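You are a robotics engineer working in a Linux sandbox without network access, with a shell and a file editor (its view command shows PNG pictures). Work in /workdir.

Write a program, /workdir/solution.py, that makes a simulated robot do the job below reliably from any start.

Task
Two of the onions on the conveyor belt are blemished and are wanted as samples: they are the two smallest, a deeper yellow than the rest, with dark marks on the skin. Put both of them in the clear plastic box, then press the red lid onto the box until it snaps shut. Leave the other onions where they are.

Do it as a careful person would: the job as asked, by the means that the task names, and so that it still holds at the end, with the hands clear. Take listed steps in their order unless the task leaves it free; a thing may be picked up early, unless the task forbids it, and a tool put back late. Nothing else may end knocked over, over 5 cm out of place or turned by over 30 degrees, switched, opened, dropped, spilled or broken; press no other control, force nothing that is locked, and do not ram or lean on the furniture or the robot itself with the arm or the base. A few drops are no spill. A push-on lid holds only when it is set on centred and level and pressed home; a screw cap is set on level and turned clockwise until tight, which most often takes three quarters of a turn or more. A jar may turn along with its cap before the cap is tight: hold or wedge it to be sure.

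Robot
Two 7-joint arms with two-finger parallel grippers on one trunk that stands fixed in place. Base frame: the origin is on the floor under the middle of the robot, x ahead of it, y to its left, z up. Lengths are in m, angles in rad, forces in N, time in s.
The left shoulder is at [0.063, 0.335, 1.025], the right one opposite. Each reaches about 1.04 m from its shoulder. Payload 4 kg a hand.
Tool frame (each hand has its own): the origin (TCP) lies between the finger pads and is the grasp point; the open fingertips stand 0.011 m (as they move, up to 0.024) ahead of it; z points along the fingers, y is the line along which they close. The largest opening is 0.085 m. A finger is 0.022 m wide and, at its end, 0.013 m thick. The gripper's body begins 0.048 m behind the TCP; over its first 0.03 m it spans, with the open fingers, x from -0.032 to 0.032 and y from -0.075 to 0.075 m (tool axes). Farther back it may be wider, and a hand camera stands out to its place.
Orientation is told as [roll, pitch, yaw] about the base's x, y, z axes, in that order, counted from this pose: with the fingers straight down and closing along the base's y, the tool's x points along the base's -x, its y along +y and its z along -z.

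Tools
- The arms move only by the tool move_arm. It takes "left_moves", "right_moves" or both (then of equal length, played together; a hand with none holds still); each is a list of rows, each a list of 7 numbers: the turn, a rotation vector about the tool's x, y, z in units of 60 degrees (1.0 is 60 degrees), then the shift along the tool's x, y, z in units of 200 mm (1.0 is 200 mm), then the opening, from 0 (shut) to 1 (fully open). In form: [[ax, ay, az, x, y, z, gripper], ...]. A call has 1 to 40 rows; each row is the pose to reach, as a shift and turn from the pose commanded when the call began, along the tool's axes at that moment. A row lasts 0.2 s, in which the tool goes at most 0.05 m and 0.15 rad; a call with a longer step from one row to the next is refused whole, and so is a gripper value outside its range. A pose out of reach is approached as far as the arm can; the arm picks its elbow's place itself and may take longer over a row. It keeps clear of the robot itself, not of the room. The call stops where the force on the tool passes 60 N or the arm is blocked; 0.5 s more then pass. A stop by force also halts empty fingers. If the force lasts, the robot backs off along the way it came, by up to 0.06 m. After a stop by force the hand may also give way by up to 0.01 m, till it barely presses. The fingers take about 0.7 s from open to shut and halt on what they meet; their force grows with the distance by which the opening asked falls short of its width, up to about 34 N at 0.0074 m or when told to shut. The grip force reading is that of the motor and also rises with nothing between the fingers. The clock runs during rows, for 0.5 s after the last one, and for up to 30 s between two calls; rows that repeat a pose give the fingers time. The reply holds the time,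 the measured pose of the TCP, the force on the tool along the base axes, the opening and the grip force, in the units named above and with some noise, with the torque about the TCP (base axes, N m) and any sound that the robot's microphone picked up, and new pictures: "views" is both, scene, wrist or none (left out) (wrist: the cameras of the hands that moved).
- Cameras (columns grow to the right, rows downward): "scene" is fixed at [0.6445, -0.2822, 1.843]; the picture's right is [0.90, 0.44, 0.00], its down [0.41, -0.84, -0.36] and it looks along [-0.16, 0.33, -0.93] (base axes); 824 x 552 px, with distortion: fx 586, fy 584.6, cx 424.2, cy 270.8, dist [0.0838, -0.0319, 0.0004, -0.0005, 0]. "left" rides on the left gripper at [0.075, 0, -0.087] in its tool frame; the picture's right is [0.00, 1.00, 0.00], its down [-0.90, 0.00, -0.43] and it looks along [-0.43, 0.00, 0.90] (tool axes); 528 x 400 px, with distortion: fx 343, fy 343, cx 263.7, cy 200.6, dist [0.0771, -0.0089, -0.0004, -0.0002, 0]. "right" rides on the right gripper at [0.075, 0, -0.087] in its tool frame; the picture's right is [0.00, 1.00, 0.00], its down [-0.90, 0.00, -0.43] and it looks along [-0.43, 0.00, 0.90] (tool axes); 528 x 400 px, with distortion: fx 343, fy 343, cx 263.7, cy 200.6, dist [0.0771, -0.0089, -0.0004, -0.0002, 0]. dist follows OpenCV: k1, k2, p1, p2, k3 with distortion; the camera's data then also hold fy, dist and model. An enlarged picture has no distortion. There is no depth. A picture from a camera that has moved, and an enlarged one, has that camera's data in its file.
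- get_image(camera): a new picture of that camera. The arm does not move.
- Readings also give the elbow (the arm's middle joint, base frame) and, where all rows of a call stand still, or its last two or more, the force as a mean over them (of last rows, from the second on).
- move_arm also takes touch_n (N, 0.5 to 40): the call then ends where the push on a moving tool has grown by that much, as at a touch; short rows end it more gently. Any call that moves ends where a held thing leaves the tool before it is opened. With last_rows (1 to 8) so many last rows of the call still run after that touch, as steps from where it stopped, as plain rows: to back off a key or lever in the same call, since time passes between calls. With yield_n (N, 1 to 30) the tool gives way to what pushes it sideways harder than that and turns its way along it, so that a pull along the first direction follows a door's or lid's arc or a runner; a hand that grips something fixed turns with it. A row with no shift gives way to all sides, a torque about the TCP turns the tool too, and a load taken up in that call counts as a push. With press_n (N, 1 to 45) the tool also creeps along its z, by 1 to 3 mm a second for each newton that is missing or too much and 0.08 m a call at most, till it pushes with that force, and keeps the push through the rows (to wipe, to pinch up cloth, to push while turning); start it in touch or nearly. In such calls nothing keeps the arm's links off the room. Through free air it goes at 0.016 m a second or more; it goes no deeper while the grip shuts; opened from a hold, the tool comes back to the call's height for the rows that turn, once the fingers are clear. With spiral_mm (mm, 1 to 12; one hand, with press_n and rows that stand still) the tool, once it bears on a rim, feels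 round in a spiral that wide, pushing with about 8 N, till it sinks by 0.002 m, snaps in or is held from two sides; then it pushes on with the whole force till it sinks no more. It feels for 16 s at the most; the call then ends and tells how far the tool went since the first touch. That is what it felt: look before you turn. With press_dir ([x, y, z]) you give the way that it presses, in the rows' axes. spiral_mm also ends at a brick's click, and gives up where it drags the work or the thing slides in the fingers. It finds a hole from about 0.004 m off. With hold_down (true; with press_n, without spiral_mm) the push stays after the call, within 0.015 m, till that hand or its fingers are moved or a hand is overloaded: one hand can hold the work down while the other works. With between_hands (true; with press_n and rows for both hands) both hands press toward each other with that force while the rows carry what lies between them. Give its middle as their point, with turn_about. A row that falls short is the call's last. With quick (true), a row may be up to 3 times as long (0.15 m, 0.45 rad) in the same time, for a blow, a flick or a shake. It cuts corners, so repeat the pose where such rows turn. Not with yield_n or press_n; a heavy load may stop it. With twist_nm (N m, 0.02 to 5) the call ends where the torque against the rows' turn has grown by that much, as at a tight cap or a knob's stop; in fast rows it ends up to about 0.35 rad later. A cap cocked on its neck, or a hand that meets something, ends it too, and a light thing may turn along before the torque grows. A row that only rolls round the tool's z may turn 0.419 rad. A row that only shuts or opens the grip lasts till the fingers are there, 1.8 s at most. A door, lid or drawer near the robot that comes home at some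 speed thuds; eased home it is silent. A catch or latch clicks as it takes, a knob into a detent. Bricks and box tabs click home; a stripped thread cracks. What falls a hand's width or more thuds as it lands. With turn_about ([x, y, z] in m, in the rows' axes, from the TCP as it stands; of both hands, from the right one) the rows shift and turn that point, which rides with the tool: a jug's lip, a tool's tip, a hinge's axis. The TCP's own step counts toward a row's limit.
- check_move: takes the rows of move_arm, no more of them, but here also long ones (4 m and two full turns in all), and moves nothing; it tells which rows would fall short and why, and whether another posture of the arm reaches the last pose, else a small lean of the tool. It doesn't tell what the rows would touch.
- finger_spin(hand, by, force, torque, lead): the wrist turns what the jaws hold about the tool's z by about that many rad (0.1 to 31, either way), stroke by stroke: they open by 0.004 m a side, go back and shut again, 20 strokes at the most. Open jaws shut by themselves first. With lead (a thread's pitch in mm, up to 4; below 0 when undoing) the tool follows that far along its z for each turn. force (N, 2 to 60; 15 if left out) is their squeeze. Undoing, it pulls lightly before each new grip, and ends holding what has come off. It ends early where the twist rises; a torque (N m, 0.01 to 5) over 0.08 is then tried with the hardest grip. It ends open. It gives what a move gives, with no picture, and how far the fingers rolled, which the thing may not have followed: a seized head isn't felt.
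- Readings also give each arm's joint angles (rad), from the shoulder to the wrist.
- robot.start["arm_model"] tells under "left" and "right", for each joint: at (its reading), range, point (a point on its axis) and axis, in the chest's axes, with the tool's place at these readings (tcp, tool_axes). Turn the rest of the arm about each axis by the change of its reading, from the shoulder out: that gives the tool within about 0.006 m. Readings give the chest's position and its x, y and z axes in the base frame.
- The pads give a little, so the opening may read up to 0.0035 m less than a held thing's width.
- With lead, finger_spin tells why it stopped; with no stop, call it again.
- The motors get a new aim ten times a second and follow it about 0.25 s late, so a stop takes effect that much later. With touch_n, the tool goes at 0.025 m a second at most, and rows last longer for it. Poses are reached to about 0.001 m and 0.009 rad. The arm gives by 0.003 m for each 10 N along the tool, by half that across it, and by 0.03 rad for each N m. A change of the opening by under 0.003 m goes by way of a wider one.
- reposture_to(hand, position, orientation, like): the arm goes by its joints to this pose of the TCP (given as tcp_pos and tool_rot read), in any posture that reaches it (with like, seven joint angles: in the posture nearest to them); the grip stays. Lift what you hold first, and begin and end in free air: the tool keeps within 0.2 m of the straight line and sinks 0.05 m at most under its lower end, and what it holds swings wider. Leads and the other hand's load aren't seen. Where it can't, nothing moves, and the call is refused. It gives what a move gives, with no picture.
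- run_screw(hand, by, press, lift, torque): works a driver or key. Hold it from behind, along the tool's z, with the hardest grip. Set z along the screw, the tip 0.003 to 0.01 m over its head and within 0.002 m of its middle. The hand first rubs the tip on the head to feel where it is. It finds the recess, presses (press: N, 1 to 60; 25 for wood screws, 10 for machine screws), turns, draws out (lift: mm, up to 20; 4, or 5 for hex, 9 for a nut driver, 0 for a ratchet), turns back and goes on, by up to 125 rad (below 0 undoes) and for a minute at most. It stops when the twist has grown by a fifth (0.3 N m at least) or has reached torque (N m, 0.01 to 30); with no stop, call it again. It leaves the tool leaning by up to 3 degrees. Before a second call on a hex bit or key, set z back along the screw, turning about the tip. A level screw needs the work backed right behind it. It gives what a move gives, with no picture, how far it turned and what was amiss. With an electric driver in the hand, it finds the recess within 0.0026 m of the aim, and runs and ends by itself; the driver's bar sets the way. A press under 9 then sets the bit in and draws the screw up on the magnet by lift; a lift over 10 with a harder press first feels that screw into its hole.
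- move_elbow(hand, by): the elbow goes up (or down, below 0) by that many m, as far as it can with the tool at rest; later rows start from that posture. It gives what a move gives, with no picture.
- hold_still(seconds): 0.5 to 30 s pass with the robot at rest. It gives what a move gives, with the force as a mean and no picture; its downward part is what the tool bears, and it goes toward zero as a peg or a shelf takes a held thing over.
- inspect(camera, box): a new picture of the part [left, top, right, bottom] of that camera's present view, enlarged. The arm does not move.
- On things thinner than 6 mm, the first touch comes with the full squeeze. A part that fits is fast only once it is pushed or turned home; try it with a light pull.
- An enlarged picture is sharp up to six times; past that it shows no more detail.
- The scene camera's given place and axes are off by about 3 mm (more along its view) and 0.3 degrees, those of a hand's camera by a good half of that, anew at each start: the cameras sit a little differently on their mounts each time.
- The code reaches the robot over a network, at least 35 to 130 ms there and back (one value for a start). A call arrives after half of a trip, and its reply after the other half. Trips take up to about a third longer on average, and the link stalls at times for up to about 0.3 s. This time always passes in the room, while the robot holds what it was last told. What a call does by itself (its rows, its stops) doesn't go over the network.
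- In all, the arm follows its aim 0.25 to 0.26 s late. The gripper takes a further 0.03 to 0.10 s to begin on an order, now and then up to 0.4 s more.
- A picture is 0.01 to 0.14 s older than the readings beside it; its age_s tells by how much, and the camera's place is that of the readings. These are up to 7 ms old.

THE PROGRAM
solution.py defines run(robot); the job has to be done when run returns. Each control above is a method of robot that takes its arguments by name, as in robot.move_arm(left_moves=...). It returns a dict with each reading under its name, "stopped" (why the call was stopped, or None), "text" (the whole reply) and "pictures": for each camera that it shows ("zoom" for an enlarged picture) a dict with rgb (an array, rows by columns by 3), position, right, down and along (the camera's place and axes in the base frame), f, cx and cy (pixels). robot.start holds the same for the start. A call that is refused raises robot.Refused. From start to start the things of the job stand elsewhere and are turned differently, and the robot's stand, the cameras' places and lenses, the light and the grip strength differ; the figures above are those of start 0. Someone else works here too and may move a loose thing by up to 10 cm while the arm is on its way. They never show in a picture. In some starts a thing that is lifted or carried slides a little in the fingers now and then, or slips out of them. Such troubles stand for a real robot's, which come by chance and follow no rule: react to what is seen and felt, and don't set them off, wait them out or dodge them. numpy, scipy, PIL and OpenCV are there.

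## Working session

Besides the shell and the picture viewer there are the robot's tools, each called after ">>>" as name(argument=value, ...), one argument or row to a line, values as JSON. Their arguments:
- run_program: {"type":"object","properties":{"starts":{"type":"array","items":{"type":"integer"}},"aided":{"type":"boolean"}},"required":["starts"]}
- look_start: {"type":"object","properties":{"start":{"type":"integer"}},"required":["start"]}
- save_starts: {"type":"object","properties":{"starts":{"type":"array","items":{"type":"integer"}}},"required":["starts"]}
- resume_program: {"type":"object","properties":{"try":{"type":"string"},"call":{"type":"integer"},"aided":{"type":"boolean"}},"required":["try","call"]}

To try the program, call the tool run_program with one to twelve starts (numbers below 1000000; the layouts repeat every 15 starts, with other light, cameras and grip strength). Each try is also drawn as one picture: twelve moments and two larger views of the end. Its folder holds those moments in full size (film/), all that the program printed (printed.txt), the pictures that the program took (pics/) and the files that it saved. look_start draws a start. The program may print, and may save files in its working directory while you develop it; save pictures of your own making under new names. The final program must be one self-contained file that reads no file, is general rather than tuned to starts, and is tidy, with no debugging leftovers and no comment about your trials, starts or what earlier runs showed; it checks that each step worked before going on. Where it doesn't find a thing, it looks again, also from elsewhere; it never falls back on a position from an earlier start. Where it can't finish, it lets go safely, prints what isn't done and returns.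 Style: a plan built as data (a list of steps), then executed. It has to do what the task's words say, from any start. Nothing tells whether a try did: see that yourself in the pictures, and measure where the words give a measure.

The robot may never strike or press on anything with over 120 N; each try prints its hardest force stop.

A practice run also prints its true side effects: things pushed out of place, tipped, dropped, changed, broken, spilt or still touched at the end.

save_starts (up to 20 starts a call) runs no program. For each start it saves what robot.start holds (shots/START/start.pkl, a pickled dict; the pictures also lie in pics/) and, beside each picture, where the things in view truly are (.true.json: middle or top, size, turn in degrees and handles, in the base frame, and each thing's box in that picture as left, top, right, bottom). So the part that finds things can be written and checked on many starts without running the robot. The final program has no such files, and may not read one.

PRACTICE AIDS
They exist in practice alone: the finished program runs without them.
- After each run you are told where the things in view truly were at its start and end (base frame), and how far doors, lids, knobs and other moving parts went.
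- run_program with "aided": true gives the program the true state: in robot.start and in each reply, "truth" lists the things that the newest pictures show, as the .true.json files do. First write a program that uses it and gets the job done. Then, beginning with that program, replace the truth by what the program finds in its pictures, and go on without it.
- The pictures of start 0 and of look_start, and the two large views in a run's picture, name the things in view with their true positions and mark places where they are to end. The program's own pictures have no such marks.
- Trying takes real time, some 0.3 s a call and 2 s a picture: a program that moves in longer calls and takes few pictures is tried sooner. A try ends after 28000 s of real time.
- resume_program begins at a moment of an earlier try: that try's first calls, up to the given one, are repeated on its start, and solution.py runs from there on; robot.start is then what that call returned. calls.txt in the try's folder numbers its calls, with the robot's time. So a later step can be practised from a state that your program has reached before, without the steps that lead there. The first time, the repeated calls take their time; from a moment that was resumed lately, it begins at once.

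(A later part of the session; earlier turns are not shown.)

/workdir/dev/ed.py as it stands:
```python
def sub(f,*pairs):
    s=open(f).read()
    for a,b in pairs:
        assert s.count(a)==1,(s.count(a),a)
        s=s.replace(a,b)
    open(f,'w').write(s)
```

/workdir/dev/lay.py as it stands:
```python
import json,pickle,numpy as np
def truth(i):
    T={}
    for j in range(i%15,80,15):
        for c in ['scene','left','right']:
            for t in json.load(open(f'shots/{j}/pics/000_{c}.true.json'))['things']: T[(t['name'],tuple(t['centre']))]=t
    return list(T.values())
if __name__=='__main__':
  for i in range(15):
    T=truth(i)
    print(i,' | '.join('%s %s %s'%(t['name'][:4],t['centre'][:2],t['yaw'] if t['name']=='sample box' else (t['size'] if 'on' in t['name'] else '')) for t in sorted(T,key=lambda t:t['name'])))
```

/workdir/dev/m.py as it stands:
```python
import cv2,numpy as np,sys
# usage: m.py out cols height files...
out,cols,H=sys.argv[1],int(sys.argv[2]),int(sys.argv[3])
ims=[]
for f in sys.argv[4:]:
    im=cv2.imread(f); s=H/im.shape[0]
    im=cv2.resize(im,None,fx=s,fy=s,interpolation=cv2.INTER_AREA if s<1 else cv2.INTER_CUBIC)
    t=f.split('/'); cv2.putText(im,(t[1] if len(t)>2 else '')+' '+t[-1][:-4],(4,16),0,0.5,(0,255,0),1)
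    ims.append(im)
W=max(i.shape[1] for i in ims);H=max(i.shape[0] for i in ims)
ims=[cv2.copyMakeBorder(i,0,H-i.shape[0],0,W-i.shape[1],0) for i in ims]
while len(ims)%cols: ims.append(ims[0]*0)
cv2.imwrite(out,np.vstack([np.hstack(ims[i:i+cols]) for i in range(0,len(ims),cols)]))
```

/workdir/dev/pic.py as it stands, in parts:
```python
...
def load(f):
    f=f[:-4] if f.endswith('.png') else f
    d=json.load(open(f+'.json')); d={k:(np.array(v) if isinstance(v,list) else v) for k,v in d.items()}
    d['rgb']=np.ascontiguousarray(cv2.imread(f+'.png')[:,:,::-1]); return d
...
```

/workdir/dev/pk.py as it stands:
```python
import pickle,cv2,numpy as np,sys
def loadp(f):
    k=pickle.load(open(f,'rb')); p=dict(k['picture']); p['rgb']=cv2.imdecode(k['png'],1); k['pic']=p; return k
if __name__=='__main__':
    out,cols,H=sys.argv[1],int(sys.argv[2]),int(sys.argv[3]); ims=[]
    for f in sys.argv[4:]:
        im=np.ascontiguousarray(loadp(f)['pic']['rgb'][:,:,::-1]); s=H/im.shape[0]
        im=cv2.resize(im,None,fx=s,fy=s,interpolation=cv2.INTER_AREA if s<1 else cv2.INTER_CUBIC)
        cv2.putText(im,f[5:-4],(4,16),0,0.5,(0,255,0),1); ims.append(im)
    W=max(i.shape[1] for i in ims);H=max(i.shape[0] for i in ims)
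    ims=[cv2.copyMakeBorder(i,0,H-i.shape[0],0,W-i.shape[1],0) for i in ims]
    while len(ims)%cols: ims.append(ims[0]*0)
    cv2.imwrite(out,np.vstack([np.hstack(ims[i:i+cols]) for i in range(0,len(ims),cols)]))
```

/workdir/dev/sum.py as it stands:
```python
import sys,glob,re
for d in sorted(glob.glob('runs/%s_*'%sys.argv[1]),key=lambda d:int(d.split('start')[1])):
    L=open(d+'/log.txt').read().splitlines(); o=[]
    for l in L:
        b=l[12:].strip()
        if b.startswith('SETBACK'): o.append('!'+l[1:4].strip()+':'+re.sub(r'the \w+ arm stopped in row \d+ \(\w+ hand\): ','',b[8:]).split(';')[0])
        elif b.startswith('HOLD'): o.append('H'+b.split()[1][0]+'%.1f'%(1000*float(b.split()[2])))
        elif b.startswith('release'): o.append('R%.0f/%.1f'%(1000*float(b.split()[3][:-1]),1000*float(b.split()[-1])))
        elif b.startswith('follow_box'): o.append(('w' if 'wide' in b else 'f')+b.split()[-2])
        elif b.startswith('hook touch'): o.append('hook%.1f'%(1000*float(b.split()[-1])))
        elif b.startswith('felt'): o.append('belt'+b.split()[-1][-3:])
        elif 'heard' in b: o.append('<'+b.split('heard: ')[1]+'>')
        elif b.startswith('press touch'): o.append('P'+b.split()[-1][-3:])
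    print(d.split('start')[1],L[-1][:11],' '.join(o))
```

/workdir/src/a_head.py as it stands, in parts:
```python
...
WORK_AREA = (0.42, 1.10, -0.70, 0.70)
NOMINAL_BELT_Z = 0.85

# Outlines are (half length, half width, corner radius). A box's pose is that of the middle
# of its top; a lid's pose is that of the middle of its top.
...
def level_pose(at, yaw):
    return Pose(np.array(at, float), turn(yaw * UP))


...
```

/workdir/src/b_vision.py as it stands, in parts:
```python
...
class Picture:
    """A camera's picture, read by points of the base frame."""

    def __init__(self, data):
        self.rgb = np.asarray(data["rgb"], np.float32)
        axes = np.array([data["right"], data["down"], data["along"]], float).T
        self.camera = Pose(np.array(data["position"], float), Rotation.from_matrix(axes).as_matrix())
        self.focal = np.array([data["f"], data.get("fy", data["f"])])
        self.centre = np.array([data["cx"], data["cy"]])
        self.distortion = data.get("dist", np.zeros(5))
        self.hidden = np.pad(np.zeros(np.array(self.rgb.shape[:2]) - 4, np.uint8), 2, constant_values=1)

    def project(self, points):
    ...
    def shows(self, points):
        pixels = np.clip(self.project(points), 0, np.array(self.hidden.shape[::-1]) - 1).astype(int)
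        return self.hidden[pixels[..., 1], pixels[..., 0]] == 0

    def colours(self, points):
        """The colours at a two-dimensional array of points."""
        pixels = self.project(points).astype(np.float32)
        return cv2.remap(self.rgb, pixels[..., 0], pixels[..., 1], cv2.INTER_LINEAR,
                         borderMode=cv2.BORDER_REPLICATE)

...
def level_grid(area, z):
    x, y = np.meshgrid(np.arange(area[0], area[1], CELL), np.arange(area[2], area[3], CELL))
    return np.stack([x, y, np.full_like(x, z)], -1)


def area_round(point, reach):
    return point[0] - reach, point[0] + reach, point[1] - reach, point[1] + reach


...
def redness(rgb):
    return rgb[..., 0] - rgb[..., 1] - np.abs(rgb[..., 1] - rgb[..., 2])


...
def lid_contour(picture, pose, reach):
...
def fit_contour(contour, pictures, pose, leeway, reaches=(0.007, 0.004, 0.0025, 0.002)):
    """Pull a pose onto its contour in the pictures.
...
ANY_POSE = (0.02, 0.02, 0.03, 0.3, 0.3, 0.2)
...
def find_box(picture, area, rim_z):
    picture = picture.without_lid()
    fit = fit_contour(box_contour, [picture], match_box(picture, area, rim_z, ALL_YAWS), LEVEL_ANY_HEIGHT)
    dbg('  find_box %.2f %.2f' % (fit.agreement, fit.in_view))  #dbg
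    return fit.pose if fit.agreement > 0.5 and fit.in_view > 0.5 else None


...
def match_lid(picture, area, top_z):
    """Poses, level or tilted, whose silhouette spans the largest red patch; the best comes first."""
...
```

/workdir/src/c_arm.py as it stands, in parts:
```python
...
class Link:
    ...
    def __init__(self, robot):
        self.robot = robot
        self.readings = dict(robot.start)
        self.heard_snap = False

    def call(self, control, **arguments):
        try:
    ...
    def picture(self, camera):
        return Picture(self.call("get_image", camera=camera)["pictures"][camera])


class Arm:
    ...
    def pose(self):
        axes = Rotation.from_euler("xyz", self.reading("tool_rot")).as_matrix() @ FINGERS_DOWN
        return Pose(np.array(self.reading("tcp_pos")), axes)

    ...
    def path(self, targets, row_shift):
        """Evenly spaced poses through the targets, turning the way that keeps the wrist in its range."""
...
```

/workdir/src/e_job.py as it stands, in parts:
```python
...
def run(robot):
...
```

>>> run_program(
  starts=[8,28,20,21,22,23,24,25,26,27,29,30],
  aided=true,
)

```text
start 8: the program ran to its end; ended at 196 s after 75 calls; force stops 0; side effects: none; picture: runs/021_start8/film.png
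truly, at the start (base frame, m): blemished onion middle [0.8, 0.225, 0.882], turned 32.0 degrees; sample box middle [0.598, 0.063, 0.899], turned 95.0 degrees; blemished onion middle [0.858, -0.277, 0.882], turned -180.0 degrees; lid middle [0.64, -0.307, 0.868], turned 0.0 degrees
truly, at the end (base frame, m): sample box middle [0.599, 0.066, 0.899], turned 95.0 degrees
Both samples are in the box and the lid is shut.

start 28: the program ran to its end; ended at 832 s after 297 calls; force stops 0; side effects: none; picture: runs/021_start28/film.png
truly, at the start (base frame, m): blemished onion middle [0.811, 0.122, 0.882], turned 88.0 degrees; sample box middle [0.618, 0.381, 0.899], turned 94.0 degrees; blemished onion middle [0.889, -0.053, 0.882], turned 76.0 degrees; lid middle [0.64, 0.005, 0.868], turned 0.0 degrees; onion middle [0.724, -0.156, 0.883], turned 0.0 degrees
truly, at the end (base frame, m): blemished onion middle [0.622, 0.407, 0.886], turned 75.0 degrees; sample box middle [0.618, 0.381, 0.899], turned 94.0 degrees; blemished onion middle [0.911, -0.056, 0.882], turned 73.0 degrees
Setback: the left arm fell short.
Setback: the left arm fell short.
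Setback: the left arm fell short.
Setback: the blemished onion is not where it was.
Setback: the blemished onion is not where it was.
Setback: the left arm fell short.
Setback: the left arm fell short.
Setback: the left arm fell short.
Not achieved: the second blemished onion is in the box; the lid lies centred and level on the box; the lid has snapped shut.

start 20: the program ran to its end; ended at 210 s after 79 calls; force stops 0; side effects: none; picture: runs/021_start20/film.png
truly, at the start (base frame, m): blemished onion middle [0.862, 0.292, 0.882], turned -77.0 degrees; sample box middle [0.615, 0.128, 0.899], turned 92.0 degrees; blemished onion middle [0.887, -0.142, 0.882], turned 163.0 degrees
truly, at the end (base frame, m): 
Both samples are in the box and the lid is shut.

start 21: the program ran to its end; ended at 188 s after 72 calls; force stops 0; side effects: none; picture: runs/021_start21/film.png
truly, at the start (base frame, m): blemished onion middle [0.606, 0.127, 0.882], turned 89.0 degrees; sample box middle [0.596, -0.096, 0.899], turned 166.0 degrees; blemished onion middle [0.776, -0.33, 0.882], turned -28.0 degrees; lid middle [0.59, -0.279, 0.868], turned 0.0 degrees
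truly, at the end (base frame, m): blemished onion middle [0.558, -0.106, 0.886], turned 103.0 degrees; sample box middle [0.6, -0.096, 0.899], turned 166.0 degrees; blemished onion middle [0.642, -0.089, 0.883], turned 31.0 degrees
Both samples are in the box and the lid is shut.

start 22: the program ran to its end; ended at 68 s after 15 calls; force stops 0; side effects: none; picture: runs/021_start22/film.png
truly, at the start (base frame, m): blemished onion middle [0.681, 0.31, 0.882], turned 138.0 degrees; sample box middle [0.549, 0.131, 0.899], turned -117.0 degrees; blemished onion middle [0.817, -0.041, 0.882], turned -168.0 degrees; lid middle [0.59, -0.138, 0.868], turned 0.0 degrees
truly, at the end (base frame, m): blemished onion middle [0.681, 0.31, 0.882], turned 138.0 degrees; sample box middle [0.549, 0.131, 0.899], turned -117.0 degrees; blemished onion middle [0.817, -0.041, 0.882], turned -168.0 degrees
Setback: the box is not where it was.
Setback: the box is not where it was.
Setback: the box is not where it was.
Not achieved: the first blemished onion is in the box; the second blemished onion is in the box; the lid lies centred and level on the box; the lid has snapped shut.

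start 23: the program ran to its end; ended at 219 s after 85 calls; force stops 0; side effects: none; picture: runs/021_start23/film.png
truly, at the start (base frame, m): blemished onion middle [0.8, 0.225, 0.882], turned 32.0 degrees; sample box middle [0.598, 0.063, 0.899], turned 95.0 degrees; blemished onion middle [0.858, -0.277, 0.882], turned -180.0 degrees; lid middle [0.64, -0.307, 0.868], turned 0.0 degrees
truly, at the end (base frame, m): sample box middle [0.598, 0.065, 0.899], turned 95.0 degrees
Setback: the lid is not where it was.
Both samples are in the box and the lid is shut.

start 24: the program ran to its end; ended at 199 s after 77 calls; force stops 0; side effects: none; picture: runs/021_start24/film.png
truly, at the start (base frame, m): blemished onion middle [0.928, 0.24, 0.882], turned 56.0 degrees; sample box middle [0.574, 0.209, 0.899], turned -84.0 degrees; blemished onion middle [0.818, -0.204, 0.882], turned -7.0 degrees; lid middle [0.64, -0.171, 0.868], turned 0.0 degrees
truly, at the end (base frame, m): sample box middle [0.574, 0.211, 0.899], turned -85.0 degrees
Both samples are in the box and the lid is shut.

start 25: the program ran to its end; ended at 184 s after 72 calls; force stops 0; side effects: none; picture: runs/021_start25/film.png
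truly, at the start (base frame, m): blemished onion middle [0.876, 0.399, 0.882], turned 92.0 degrees; sample box middle [0.594, 0.264, 0.899], turned 127.0 degrees; blemished onion middle [0.808, 0.065, 0.882], turned 32.0 degrees; lid middle [0.64, 0.013, 0.868], turned 0.0 degrees; onion middle [0.724, -0.147, 0.883], turned 0.0 degrees
truly, at the end (base frame, m): 
Both samples are in the box and the lid is shut.

start 26: the program ran to its end; ended at 181 s after 74 calls; force stops 0; side effects: none; picture: runs/021_start26/film.png
truly, at the start (base frame, m): blemished onion middle [0.823, 0.168, 0.882], turned -88.0 degrees; sample box middle [0.658, 0.283, 0.899], turned 68.0 degrees; blemished onion middle [0.948, 0.019, 0.882], turned 155.0 degrees; lid middle [0.69, -0.063, 0.868], turned 0.0 degrees
truly, at the end (base frame, m): 
Both samples are in the box and the lid is shut.

start 27: the program ran to its end; ended at 208 s after 77 calls; force stops 0; side effects: none; picture: runs/021_start27/film.png
truly, at the start (base frame, m): blemished onion middle [0.848, 0.28, 0.882], turned 66.0 degrees; sample box middle [0.54, 0.038, 0.899], turned 77.0 degrees; blemished onion middle [0.755, -0.13, 0.882], turned 162.0 degrees; lid middle [0.59, -0.199, 0.868], turned 0.0 degrees; onion middle [0.674, -0.359, 0.883], turned 0.0 degrees
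truly, at the end (base frame, m): 
Both samples are in the box and the lid is shut.

start 29: the program ran to its end; ended at 192 s after 77 calls; force stops 0; side effects: none; picture: runs/021_start29/film.png
truly, at the start (base frame, m): blemished onion middle [0.796, 0.399, 0.882], turned 62.0 degrees; sample box middle [0.576, 0.206, 0.899], turned 101.0 degrees; blemished onion middle [0.924, -0.074, 0.882], turned 97.0 degrees
truly, at the end (base frame, m): 
Both samples are in the box and the lid is shut.

start 30: the program ran to its end; ended at 213 s after 78 calls; force stops 0; side effects: none; picture: runs/021_start30/film.png
truly, at the start (base frame, m): blemished onion middle [0.728, 0.219, 0.882], turned 29.0 degrees; sample box middle [0.547, 0.072, 0.899], turned -144.0 degrees; blemished onion middle [0.757, -0.181, 0.882], turned -65.0 degrees; lid middle [0.59, -0.228, 0.868], turned 0.0 degrees; onion middle [0.674, -0.388, 0.883], turned 0.0 degrees
truly, at the end (base frame, m): 
Both samples are in the box and the lid is shut.
```

```bash
cd /workdir; python3 dev/sum.py 021; cut -c1-250 runs/021_start22/log.txt; sed -n 15,45p runs/021_start28/log.txt | cut -c1-250; grep -B8 -A12 SETBACK runs/021_start23/log.txt | cut -c1-200; ls runs/021_start22 runs/021_start28 | head -40
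```

```text
8 [ 74 191.2] Hl61.5 f0.90 R1/61.5 Hr64.5 f0.98 R2/64.5 Hr12.3 belt501 f0.95 hook2.3 P761 <snap>
20 [ 78 206.0] Hr67.9 f0.82 w0.82 R3/67.9 Hl65.3 f0.71 w0.71 R2/65.3 Hr11.7 belt504 f0.97 hook-1.6 <snap> P763
21 [ 71 183.0] Hr65.9 f0.97 R3/65.9 Hr62.6 f0.90 R2/62.6 Hr11.9 belt499 f1.00 hook2.0 P761 <snap>
22 [ 14  62.9] !6:the box is not where it was !10:the box is not where it was !14:the box is not where it was
23 [ 84 214.6] Hr64.7 f0.85 w0.85 R1/64.7 Hl61.3 f0.75 w0.75 R0/61.3 Hr11.9 belt501 f0.94 hook-2.4 !72:the lid is not where it was P760 <snap>
24 [ 76 195.1] Hr65.9 f0.87 w0.87 R1/65.9 Hl64.2 f0.84 w0.84 R1/64.2 Hl11.9 belt495 f0.94 hook3.5 P758 <snap>
25 [ 71 180.5] Hl63.7 f0.97 R4/63.2 Hl64.7 f0.97 R2/64.7 Hl11.8 belt493 f0.97 hook-1.0 P760 <snap>
26 [ 73 177.4] Hl67.8 f0.99 R7/67.8 Hl64.9 f0.97 R4/64.9 Hl11.9 belt501 f0.94 hook2.7 <snap> P760
27 [ 76 203.3] Hr67.0 f0.96 R3/65.5 Hl63.9 f0.92 R2/62.8 Hr12.1 belt500 f0.94 hook2.6 <snap> P759
28 [296 827.0] Hl64.5 f0.93 R2/64.0 Hl66.9 !52:the left arm fell short Hl65.7 !77:the left arm fell short Hl66.3 !102:the left arm fell short !134:the blemished onion is not where it was !162:the blemished onion is not where it was Hl67.3 !195:the left arm fell short Hl65.9 !232:the left arm fell short Hl66.0 !269:the left arm fell short
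29 [ 76 188.3] Hr66.3 f0.96 R1/66.3 Hl64.1 f0.79 w0.79 R2/64.1 Hl11.9 belt495 f0.94 hook3.3 P759 <snap>
30 [ 77 208.3] Hr66.8 f0.81 w0.81 R4/66.1 Hl64.6 f0.66 w0.66 R3/64.6 Hr12.2 belt500 f0.94 hook4.1 P761 <snap>
[  4  13.3]   find_lid 1.00 1.00
[  4  13.3]   find_box 0.85 1.00
[  4  13.3] ranked 4.3(0.82,-0.04) 4.3(0.68,0.32) of 8
[  6  27.7]   find_box 0.00 0.00
[  6  27.7] SETBACK the box is not where it was
[  8  32.8]   find_lid 1.00 1.00
[  8  32.8]   find_box 0.82 1.00
[  8  32.8] ranked 4.4(0.82,-0.04) 4.3(0.68,0.32) of 8
[ 10  45.8]   find_box 0.00 0.00
[ 10  45.8] SETBACK the box is not where it was
[ 12  50.5]   find_lid 1.00 1.00
[ 12  50.5]   find_box 0.83 1.00
[ 12  50.5] ranked 4.3(0.82,-0.04) 4.3(0.68,0.32) of 8
[ 14  62.9]   find_box 0.00 0.00
[ 14  62.9] SETBACK the box is not where it was
[ 25  70.2] STEP the first blemished onion is in the box
[ 27  81.3]   onions (0.812,0.121) d64.6 y0.24 m0.01 e0.93 *[ 1 -1  0] ; (0.865,0.203) d72.6 y0.20 m0.00 e0.87 [ 0 -6 -2]
[ 27  81.3] grasp left cost 0.36 lean 25
[ 30  88.4]   onions (0.812,0.120) d64.9 y0.25 m0.02 e0.93 *[ 1 -2  0] ; (0.866,0.203) d72.7 y0.21 m0.00 e0.92 [ 1 -6 -2]
[ 34  95.3] HOLD left 0.0645 35.7
[ 36  98.5]   follow_box 0.93 0.50
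[ 36  98.5] box beside load at [0.6178 0.3806 0.9468] yaw 93.9 tilt 0.0 | err [-0.2 -0.4 -1.2] yaw -0.1 true tilt 0
[ 36  98.5]   onion in tool [-0.7 -0.4 -0.4]
[ 39 106.4] release short by 0.0018, width 0.0640
[ 43 112.4]   find_box 1.00 1.00
[ 43 112.4] box at [0.6183 0.3805 0.9472] yaw 93.9 tilt 0.0 | err [ 0.3 -0.5 -0.8] yaw -0.1 true tilt 0
[ 43 112.4]   onions (0.622,0.406) d64.4 y0.22 m0.00 e0.95 *[ 0 -1 -2]
[ 43 112.4] STEP the second blemished onion is in the box
[ 45 127.8]   onions (0.865,-0.167) d70.0 y0.23 m0.01 e0.97 [-1  2 -1] ; (0.889,-0.053) d65.2 y0.38 m0.03 e0.93 *[0 0 0]
[ 45 127.8] grasp left cost 1.25 lean 55
[ 48 136.2]   onions (0.865,-0.164) d69.5 y0.24 m0.02 e0.82 [-1  5 -1] ; (0.886,-0.050) d68.3 y0.39 m0.10 e0.45 *[-3  3  3]
[ 51 142.2] HOLD left 0.0669 35.5
[ 52 146.2]   > left hand out of reach, approached as far as the arm can: row 16 (row 16: joint 1, 6 at its end (1 is at the shoulder); short by 0.039 m and 0.122 rad)
[ 52 146.2] SETBACK the left arm fell short
[ 59 166.9]   find_lid 0.40 1.00
[ 59 166.9]   find_box 0.99 1.00
[ 61 177.6]   find_lid 0.00 0.00
[ 63 182.1]   find_lid 0.00 0.00
[ 65 185.2]   find_lid 0.86 0.51
[ 65 185.2] ranked -2.0(0.78,0.35) -0.2(0.86,-0.16) 1.7(0.90,-0.06) of 7
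[ 67 195.0]   find_box 1.00 1.00
[ 67 195.0] box at [0.6184 0.3805 0.9474] yaw 93.8 tilt 0.0 | err [ 0.4 -0.5 -0.6] yaw -0.2 true tilt 0
[ 67 195.0]   onions (0.622,0.406) d64.5 y0.20 m0.00 e0.93 *[ 0 -1 -1]
[ 67 195.0] STEP the second blemished onion is in the box
[ 69 210.7]   onions (0.865,-0.166) d69.8 y0.23 m0.01 e0.97 [-1  3 -1] ; (0.892,-0.055) d64.8 y0.38 m0.03 e0.92 *[ 0 -1  0] ; (0.857,-0.245) d76.0 y0.33 m0.03 e0.35 [-1  3  4]
[ 69 210.7] grasp left cost 0.85 lean 45
[ 59 163.3]   in jaws [1.7 0.  0. ] [-0.  -0.1  0.3]
[ 59 163.3]   follow_box 0.94 0.24
[ 59 163.3] box beside load at [0.5986 0.0644 0.9481] yaw 95.1 tilt 0.0 | err [0.6 1.4 0.1] yaw 0.1 true tilt 0
[ 63 169.8] hook touch True lift -0.0024
[ 64 173.5]   at [0.6067, -0.0327, 0.9765] F [0.3, -3.7, 1.8] T [-0.03, 0.05, 0.06] w 0.0119
[ 68 178.8]   find_lid 1.00 1.00
[ 68 178.8] lid at [0.5989 0.067  0.9538] yaw 95.1 tilt 0.1 | err [ 0.9  1.  -2.7] yaw 0.1 true tilt 0
[ 68 178.8] STEP the lid has snapped shut
[ 72 189.8] SETBACK the lid is not where it was
[ 74 194.5]   find_lid 0.99 1.00
[ 76 199.9]   find_lid 1.00 1.00
[ 76 199.9] lid at [0.5985 0.0658 0.9585] yaw 94.9 tilt 0.1 | err [ 0.5 -0.2  2. ] yaw -0.1 true tilt 0
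[ 76 199.9] STEP the lid has snapped shut
[ 80 208.2] press touch z 0.9760
[ 81 210.5]   > heard: snap
[ 81 210.5]   at [0.5991, 0.0659, 0.9745] F [-4.2, 3.0, 22.6] T [0.1, 0.18, 0.0] w 0.0002
[ 84 214.6]   find_lid 1.00 1.00
[ 84 214.6] lid at [0.5989 0.0651 0.9575] yaw 94.8 tilt 0.3 | err [0.9 0.1 3. ] yaw -0.2 true tilt 0
runs/021_start22:
calls.txt
film
film.png
log.txt
p004.pkl
p006.pkl
p008.pkl
p010.pkl
p012.pkl
p014.pkl
pics
printed.txt
solution.py

runs/021_start28:
calls.txt
film
film.png
log.txt
p005.pkl
p007.pkl
p009.pkl
p011.pkl
p013.pkl
p016.pkl
p018.pkl
p020.pkl
p022.pkl
p025.pkl
p027.pkl
p030.pkl
p036.pkl
p043.pkl
p045.pkl
p048.pkl
p059.pkl
p061.pkl
p063.pkl
p065.pkl
```

```bash
cd /workdir; python3 dev/pk.py /tmp/a.png 3 400 runs/021_start22/p004.pkl runs/021_start22/p006.pkl runs/021_start23/p072.pkl runs/021_start28/p005.pkl runs/021_start28/p048.pkl runs/021_start28/p059.pkl; sed -n 1,15p runs/021_start28/log.txt | cut -c1-200; cat runs/021_start22/calls.txt | cut -c1-200| head; python3 - <<'E'
import sys; sys.path.insert(0,'dev')
from pk import loadp
k=loadp('runs/021_start22/p006.pkl'); print({a:b for a,b in k.items() if a not in('png','pic','truth')})
E
```

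```text
[  5  16.9]   find_lid 0.41 1.00
[  5  16.9]   find_box 1.00 1.00
[  7  26.6]   find_lid 0.00 0.00
[  9  31.3]   find_lid 0.00 0.00
[ 11  34.6]   find_lid 0.67 0.72
[ 11  34.6] ranked -1.7(0.78,0.35) -0.9(0.86,-0.16) 0.8(0.89,-0.06) 4.5(0.81,0.12) of 8
[ 13  41.3] ranked -1.7(0.78,0.35) -0.9(0.86,-0.16) 0.8(0.89,-0.06) 4.5(0.81,0.12) of 8
[ 16  48.4] ranked -1.2(0.86,-0.16) 0.6(0.89,-0.06) 4.4(0.81,0.12) of 8
[ 18  50.9] ranked -1.3(0.86,-0.16) 0.6(0.89,-0.06) 4.3(0.81,0.12) of 8
[ 20  56.9] ranked -1.3(0.86,-0.16) 0.6(0.89,-0.06) 4.3(0.81,0.12) of 8
[ 22  62.7] ranked -1.3(0.86,-0.16) 0.6(0.89,-0.06) 4.3(0.81,0.12) of 8
[ 25  70.2]   find_box 1.00 1.00
[ 25  70.2] box at [0.6186 0.3805 0.9474] yaw 93.9 tilt 0.0 | err [ 0.6 -0.5 -0.6] yaw -0.1 true tilt 0
[ 25  70.2]   onions 
[ 25  70.2] STEP the first blemished onion is in the box
1 5.0 s move_arm
2 9.9 s move_arm
3 13.3 s move_arm
4 13.4 s get_image
5 27.7 s move_arm
6 27.7 s get_image
7 32.8 s move_arm
8 32.9 s get_image
9 45.8 s move_arm
10 45.8 s get_image
{'stopped': None, 'text': 'taken', 'taken': '', 'camera': 'left', 'picture': {'position': array([0.5538, 0.1309, 1.2211]), 'right': array([-3.708e-01, -9.287e-01,  1.000e-04]), 'down': array([-0.9194,  0.3671,  0.1413]), 'along': array([-0.1314,  0.0523, -0.99  ]), 'f': 343.0, 'cx': 263.7, 'cy': 200.6, 'fy': 343.0, 'dist': array([ 0.0771, -0.0089, -0.0004, -0.0002,  0.    ]), 'model': 'radial', 'age_s': 0.021}}
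```

View /tmp/a.png

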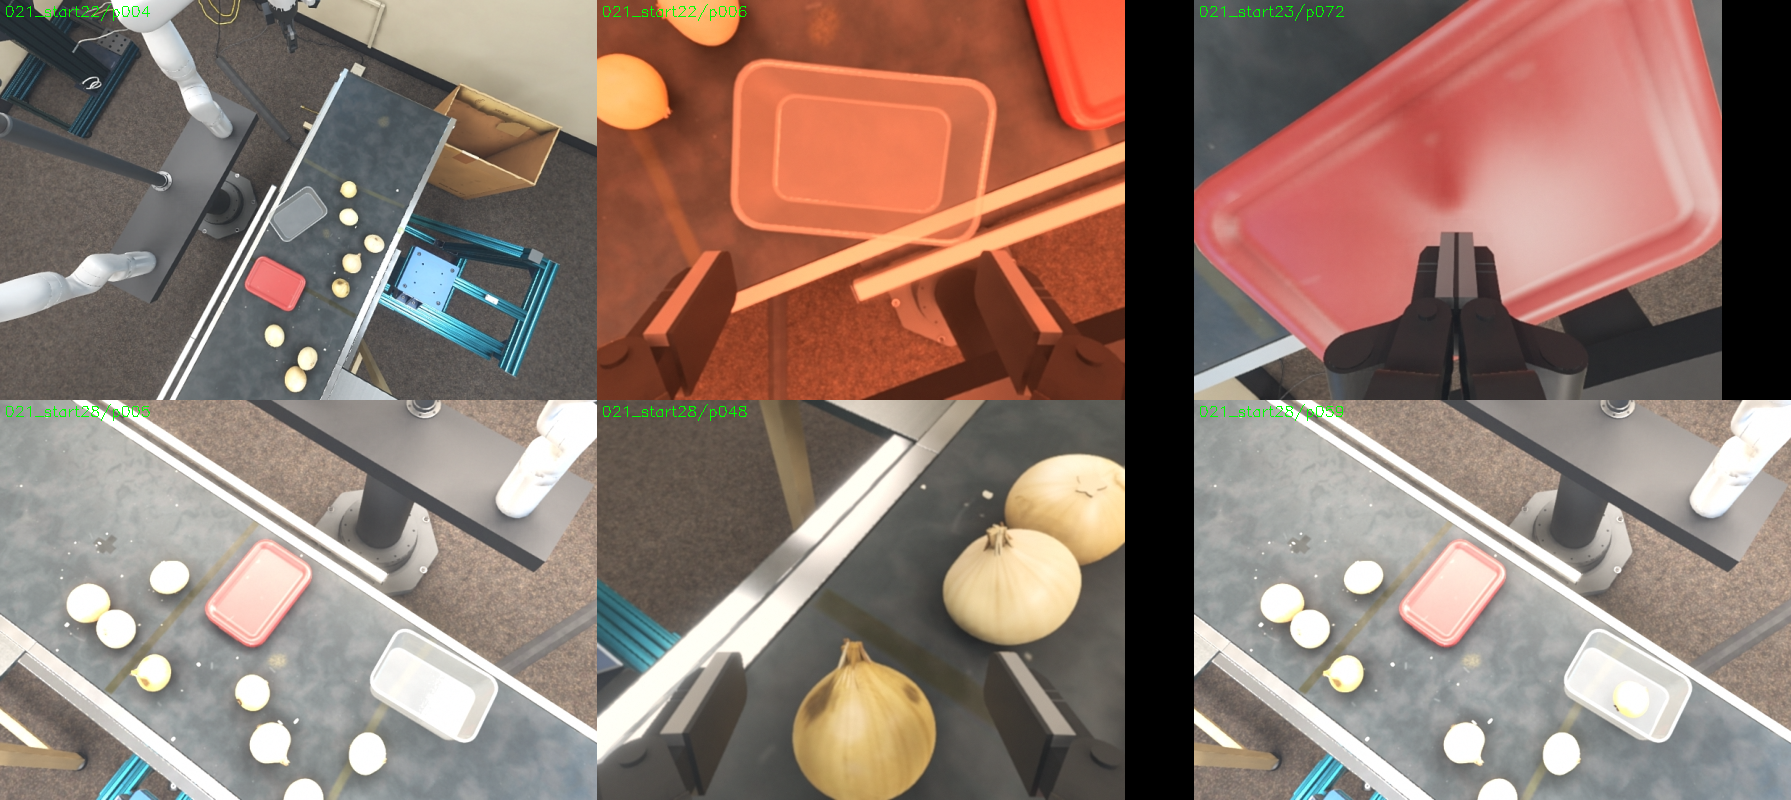

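```bash
cd /workdir; python3 - <<'E'
import cv2,numpy as np
out=[]
for i in range(80):
  for c in('left','right','scene'):
    im=cv2.imread(f'shots/{i}/pics/000_{c}.png')[:,:,::-1].astype(float)
    if c=='scene': reg=im.reshape(-1,3)
    else: reg=np.concatenate([im[340:395,10:70].reshape(-1,3),im[340:395,-70:-10].reshape(-1,3)])
    m=np.median(reg,0); out.append((np.log(m[0]/m[2]),i,c,m))
out.sort(key=lambda o:o[0])
for o in out[:6]+out[118:120]+out[-10:]: print(round(o[0],2),*o[1:])
import subprocess
subprocess.run(['python3','dev/m.py','/tmp/a.png','4','260']+[f'shots/{i}/pics/000_{c}.png' for _,i,c,_ in out[:4]+out[-8:]])
E
```

```text
-0.28 38 right [59. 72. 78.]
-0.11 6 left [68. 74. 76.]
-0.11 43 left [61. 67. 68.]
-0.09 25 scene [109. 113. 119.]
-0.09 29 right [56. 60. 61.]
-0.08 30 right [59. 62. 64.]
0.04 79 right [52. 51. 50.]
0.04 44 scene [102. 100.  98.]
0.16 24 right [73. 67. 62.]
0.17 4 left [85. 80. 72.]
0.17 10 left [58. 52. 49.]
0.18 28 left [74. 68. 62.]
0.18 26 left [84. 78. 70.]
0.18 44 left [84. 76. 70.]
0.19 19 left [93. 85. 77.]
0.2 26 right [82. 74. 67.]
0.4 47 right [82. 65. 55.]
1.24 22 left [131.  62.  38.]
```

View /tmp/a.png

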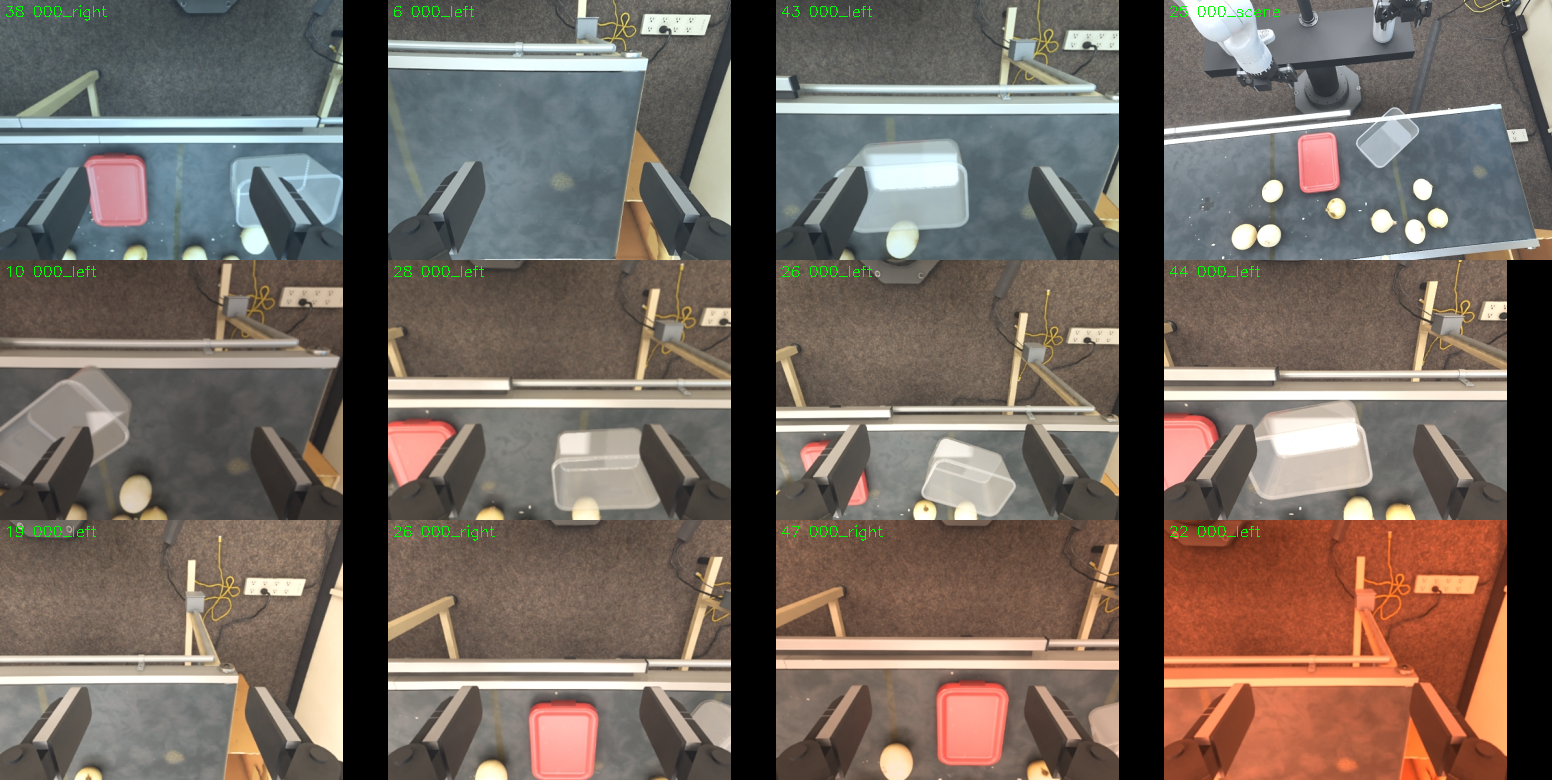

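>>> save_starts(
  starts=[80,81,82,83,84,85,86,87,88,89,90,91,92,93,94,95,96,97,98,99],
)

```text
shots/80: start.pkl, pics/000_scene.true.json, pics/000_right.true.json, pics/000_left.true.json
shots/81: start.pkl, pics/000_scene.true.json, pics/000_right.true.json, pics/000_left.true.json
shots/82: start.pkl, pics/000_scene.true.json, pics/000_right.true.json, pics/000_left.true.json
shots/83: start.pkl, pics/000_scene.true.json, pics/000_right.true.json, pics/000_left.true.json
shots/84: start.pkl, pics/000_scene.true.json, pics/000_right.true.json, pics/000_left.true.json
shots/85: start.pkl, pics/000_scene.true.json, pics/000_right.true.json, pics/000_left.true.json
shots/86: start.pkl, pics/000_scene.true.json, pics/000_right.true.json, pics/000_left.true.json
shots/87: start.pkl, pics/000_scene.true.json, pics/000_right.true.json, pics/000_left.true.json
shots/88: start.pkl, pics/000_scene.true.json, pics/000_right.true.json, pics/000_left.true.json
shots/89: start.pkl, pics/000_scene.true.json, pics/000_right.true.json, pics/000_left.true.json
shots/90: start.pkl, pics/000_scene.true.json, pics/000_right.true.json, pics/000_left.true.json
shots/91: start.pkl, pics/000_scene.true.json, pics/000_right.true.json, pics/000_left.true.json
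shots/92: start.pkl, pics/000_scene.true.json, pics/000_right.true.json, pics/000_left.true.json
shots/93: start.pkl, pics/000_scene.true.json, pics/000_right.true.json, pics/000_left.true.json
shots/94: start.pkl, pics/000_scene.true.json, pics/000_right.true.json, pics/000_left.true.json
shots/95: start.pkl, pics/000_scene.true.json, pics/000_right.true.json, pics/000_left.true.json
shots/96: start.pkl, pics/000_scene.true.json, pics/000_right.true.json, pics/000_left.true.json
shots/97: start.pkl, pics/000_scene.true.json, pics/000_right.true.json, pics/000_left.true.json
shots/98: start.pkl, pics/000_scene.true.json, pics/000_right.true.json, pics/000_left.true.json
shots/99: start.pkl, pics/000_scene.true.json, pics/000_right.true.json, pics/000_left.true.json
```

>>> save_starts(
  starts=[100,101,102,103,104,105,106,107,108,109,110,111,112,113,114,115,116,117,118,119],
)

```text
shots/100: start.pkl, pics/000_scene.true.json, pics/000_right.true.json, pics/000_left.true.json
shots/101: start.pkl, pics/000_scene.true.json, pics/000_right.true.json, pics/000_left.true.json
shots/102: start.pkl, pics/000_scene.true.json, pics/000_right.true.json, pics/000_left.true.json
shots/103: start.pkl, pics/000_scene.true.json, pics/000_right.true.json, pics/000_left.true.json
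shots/104: start.pkl, pics/000_scene.true.json, pics/000_right.true.json, pics/000_left.true.json
shots/105: start.pkl, pics/000_scene.true.json, pics/000_right.true.json, pics/000_left.true.json
shots/106: start.pkl, pics/000_scene.true.json, pics/000_right.true.json, pics/000_left.true.json
shots/107: start.pkl, pics/000_scene.true.json, pics/000_right.true.json, pics/000_left.true.json
shots/108: start.pkl, pics/000_scene.true.json, pics/000_right.true.json, pics/000_left.true.json
shots/109: start.pkl, pics/000_scene.true.json, pics/000_right.true.json, pics/000_left.true.json
shots/110: start.pkl, pics/000_scene.true.json, pics/000_right.true.json, pics/000_left.true.json
shots/111: start.pkl, pics/000_scene.true.json, pics/000_right.true.json, pics/000_left.true.json
shots/112: start.pkl, pics/000_scene.true.json, pics/000_right.true.json, pics/000_left.true.json
shots/113: start.pkl, pics/000_scene.true.json, pics/000_right.true.json, pics/000_left.true.json
shots/114: start.pkl, pics/000_scene.true.json, pics/000_right.true.json, pics/000_left.true.json
shots/115: start.pkl, pics/000_scene.true.json, pics/000_right.true.json, pics/000_left.true.json
shots/116: start.pkl, pics/000_scene.true.json, pics/000_right.true.json, pics/000_left.true.json
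shots/117: start.pkl, pics/000_scene.true.json, pics/000_right.true.json, pics/000_left.true.json
shots/118: start.pkl, pics/000_scene.true.json, pics/000_right.true.json, pics/000_left.true.json
shots/119: start.pkl, pics/000_scene.true.json, pics/000_right.true.json, pics/000_left.true.json
```

```bash
cd /workdir; cat > dev/wb.py <<'E'
import sys,pickle,subprocess
def dbg(*a): pass
exec(open('src/a_head.py').read()+open('src/b_vision.py').read())
R=[]
for i in range(120):
    P=pickle.load(open(f'shots/{i}/start.pkl','rb'))['pictures']
    for c in P:
        p=Picture(P[c]); g=level_grid((0.52,0.92,-0.7,0.7),0.85)[::3,::3]; v=p.shows(g)
        m=np.median(p.colours(g)[v],0); w=np.median(p.rgb.reshape(-1,3),0)
        gr=p.rgb.mean(-1); hp=np.abs(cv2.Laplacian(gr,cv2.CV_32F))
        R.append((i,c,m,w,np.median(hp),np.percentile(cv2.morphologyEx(gr,cv2.MORPH_GRADIENT,np.ones((2,2))),99.7)/gr.mean()))
for cam in(['scene'],['left','right']):
    r=[x for x in R if x[1] in cam]; q=[0,2,10,50,90,98,100]
    for k,n in((2,'belt'),(3,'whole')):
        M=np.array([x[k] for x in r])
        print(cam,n,'R/G',np.round(np.percentile(M[:,0]/M[:,1],q),2),'B/G',np.round(np.percentile(M[:,2]/M[:,1],q),2),'G',np.percentile(M[:,1],q).round())
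    print('noise',np.round(np.percentile([x[4] for x in r],q),1),'sharp',np.round(np.percentile([x[5] for x in r],q),2))
sel=sorted(R,key=lambda x:x[2][0]/x[2][2]); br=sorted(R,key=lambda x:x[2][1]); sh=sorted(R,key=lambda x:x[5]); no=sorted(R,key=lambda x:-x[4])
L=sel[:3]+sel[-3:]+br[:2]+br[-2:]+sh[:3]+no[:2]
subprocess.run(['python3','dev/m.py','/tmp/a.png','5','220']+[f'shots/{x[0]}/pics/000_{x[1]}.png' for x in L])
E
python3 dev/wb.py
```

```text
['scene'] belt R/G [0.9  0.9  0.92 0.94 0.97 0.99 1.03] B/G [0.97 0.97 0.99 1.02 1.05 1.07 1.1 ] G [ 76.  80.  87. 102. 119. 132. 166.]
['scene'] whole R/G [0.95 0.96 0.98 1.01 1.04 1.08 1.12] B/G [0.94 0.95 0.96 0.99 1.02 1.04 1.05] G [ 76.  79.  87. 101. 114. 124. 157.]
noise [2.7 3.  3.3 3.7 4.7 5.  5.3] sharp [0.68 0.76 0.86 1.05 1.31 1.4  1.52]
['left', 'right'] belt R/G [0.78 0.89 0.91 0.95 0.99 1.04 1.87] B/G [0.69 0.94 0.98 1.01 1.04 1.06 1.12] G [ 80.  86.  95. 108. 123. 134. 145.]
['left', 'right'] whole R/G [0.86 0.92 0.97 1.03 1.09 1.14 2.15] B/G [0.6  0.87 0.9  0.95 1.01 1.03 1.07] G [ 70.  81.  86.  96. 108. 118. 134.]
noise [2.3 2.7 3.  3.7 5.  6.  6.7] sharp [0.48 0.5  0.56 0.78 1.06 1.15 1.29]
```

View /tmp/a.png

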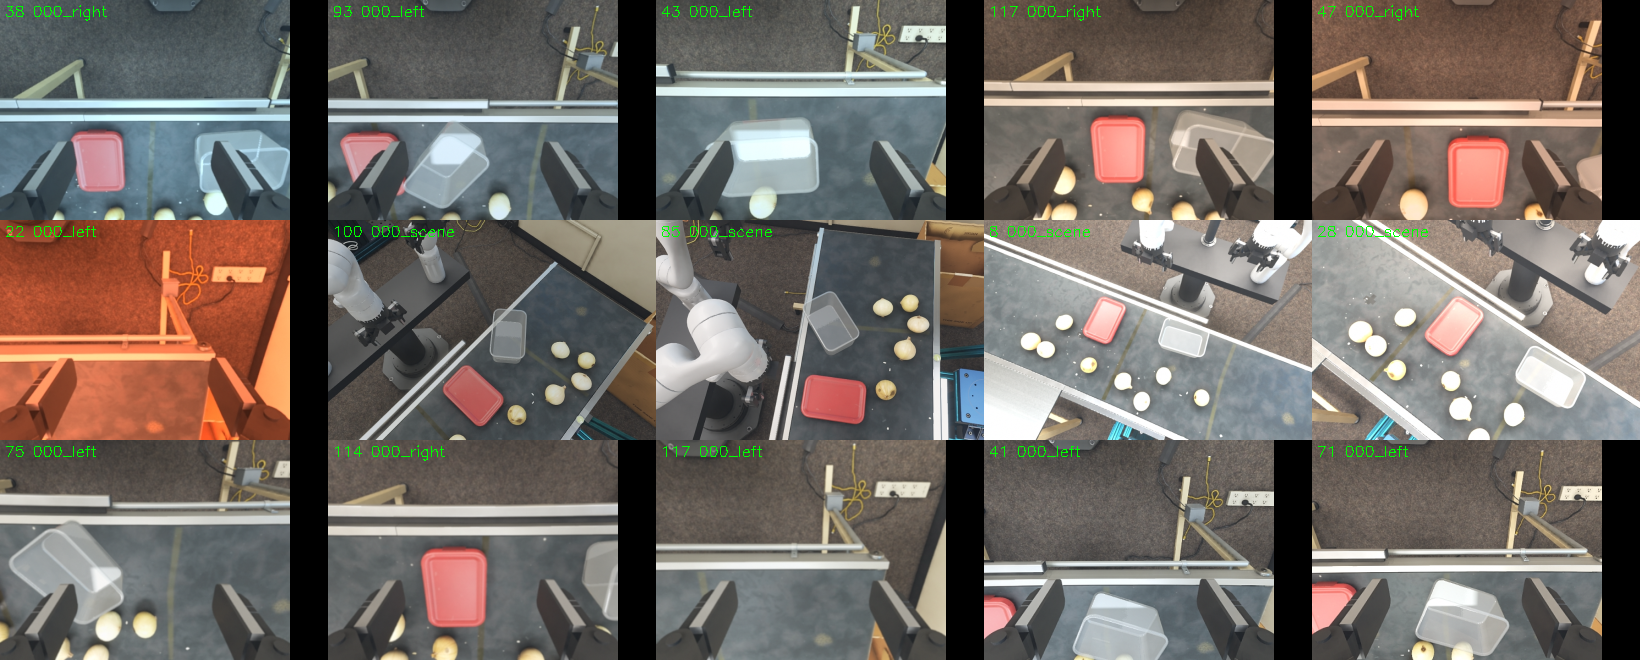

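```bash
cd /workdir; python3 - <<'E'
import sys; sys.path.insert(0,'dev')
from ed import sub
sub('src/b_vision.py',('''    def __init__(self, data):
        self.rgb = np.asarray(data["rgb"], np.float32)
''','''    def __init__(self, data, gains=(1, 1, 1)):
        raw = np.asarray(data["rgb"], np.float32)
        balanced = raw * np.asarray(gains, np.float32)
        burnt_out = np.clip((raw - 240) / 10, 0, 1)
        self.rgb = np.minimum(255, balanced + burnt_out * (balanced.max(-1, keepdims=True) - balanced))
'''),
('''def area_round(''','''def white_balance(data):
    """The gains that give the belt its own tint in a camera's pictures."""
    picture, grid = Picture(data), level_grid(WORK_AREA, NOMINAL_BELT_Z)
    belt = picture.colours(grid)[picture.shows(grid)]
    if len(belt) < 1000:
        return np.ones(3)
    ratios = np.median((belt + 1) / (belt[:, 1:2] + 1), axis=0)
    return BELT_TINT / ratios


def area_round('''))
sub('src/a_head.py',('NOMINAL_BELT_Z = 0.85\n','NOMINAL_BELT_Z = 0.85\nBELT_TINT = np.array([0.96, 1.0, 1.01])\n'))
sub('src/c_arm.py',('''        self.heard_snap = False

''','''        self.gains = {camera: white_balance(data) for camera, data in robot.start["pictures"].items()}
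        self.heard_snap = False

'''),
('''["pictures"][camera])''','''["pictures"][camera], self.gains[camera])'''))
E
cat > dev/env.py <<'E'
import sys,pickle,json,time,glob
sys.path.insert(0,'dev')
from lay import truth
from pk import loadp
from pic import load
VERB=[0]
def dbg(*a):
    if VERB[0]: print(*a)
exec(''.join(open(f'src/{n}.py').read() for n in('a_head','b_vision','c_arm','d_plan')))
def runpic(f):
    k=loadp(f); d=f.rsplit('/',1)[0]
    k['P']=Picture(k['pic'],white_balance(load(d+'/pics/000_'+k['camera']))); return k
def save(f,ims): cv2.imwrite(f,np.hstack([cv2.resize(np.clip(i,0,255).astype(np.uint8)[:,:,::-1],None,fx=400/i.shape[0],fy=400/i.shape[0]) for i in ims]))
E
cat > /tmp/t.py <<'E'
exec(open('dev/env.py').read()); VERB[0]=1
G=np.array([white_balance(pickle.load(open(f'shots/{i}/start.pkl','rb'))['pictures'][c]) for i in range(0,120,2) for c in('scene','left','right')])
print(np.round(np.percentile(G,[0,5,50,95,100],axis=0),2))
k=runpic('runs/021_start22/p006.pkl'); print(find_box(k['P'],area_round((0.55,0.13),0.25),0.948)); r=k['pic']['rgb']; print(r[40,500],r[80,490],r[115,490],r[90,30],r[150,260])
k2=runpic('runs/021_start28/p005.pkl'); P=k2['P']; l=match_lid(P,WORK_AREA,0.877)[0]; print(l.at,l.tilt,l.yaw)
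t=level_pose((0.64,0.005,0.8765),0)
for pose in(l,t):
  f=fit_contour(lid_contour,[P],pose,ANY_POSE); print(f.agreement,f.pose.at,f.pose.tilt); p,a,o,s=lid_contour(P,f.pose,0.003); print(np.round(s[::4],1),np.round(o[::4]*1000,1))
c=P.project(t.at).astype(int); crop=P.rgb[c[1]-90:c[1]+90,c[0]-90:c[0]+90]
k3=runpic('runs/021_start23/p072.pkl')
save('/tmp/a.png',[k['P'].rgb,crop,np.repeat(redness(crop)[...,None]*3+60,3,2),np.repeat(redness(k3['P'].rgb)[...,None]*3+60,3,2)])
E
python3 /tmp/t.py
```

```text
[[0.52 1.   0.92]
 [0.92 1.   0.97]
 [0.98 1.   1.02]
 [1.03 1.   1.06]
 [1.19 1.   1.46]]
  find_box 0.95 1.00
Pose(at=array([0.55005844, 0.1325903 , 0.94825246]), axes=array([[ 4.55033720e-01, -8.90474207e-01, -4.75638575e-09],
       [ 8.90474207e-01,  4.55033720e-01, -1.85160260e-09],
       [ 3.81312026e-09, -3.39289722e-09,  1.00000000e+00]]))
[255 102  66] [255 110  72] [253  93  59] [254 196 121] [243 127  88]Traceback (most recent call last):
  File "/tmp/t.py", line 5, in <module>
    k2=runpic('runs/021_start28/p005.pkl'); P=k2['P']; l=match_lid(P,WORK_AREA,0.877)[0]; print(l.at,l.tilt,l.yaw)
                                                         ~~~~~~~~~~~~~~~~~~~~~~~~~~~~^^^
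IndexError: list index out of range
```

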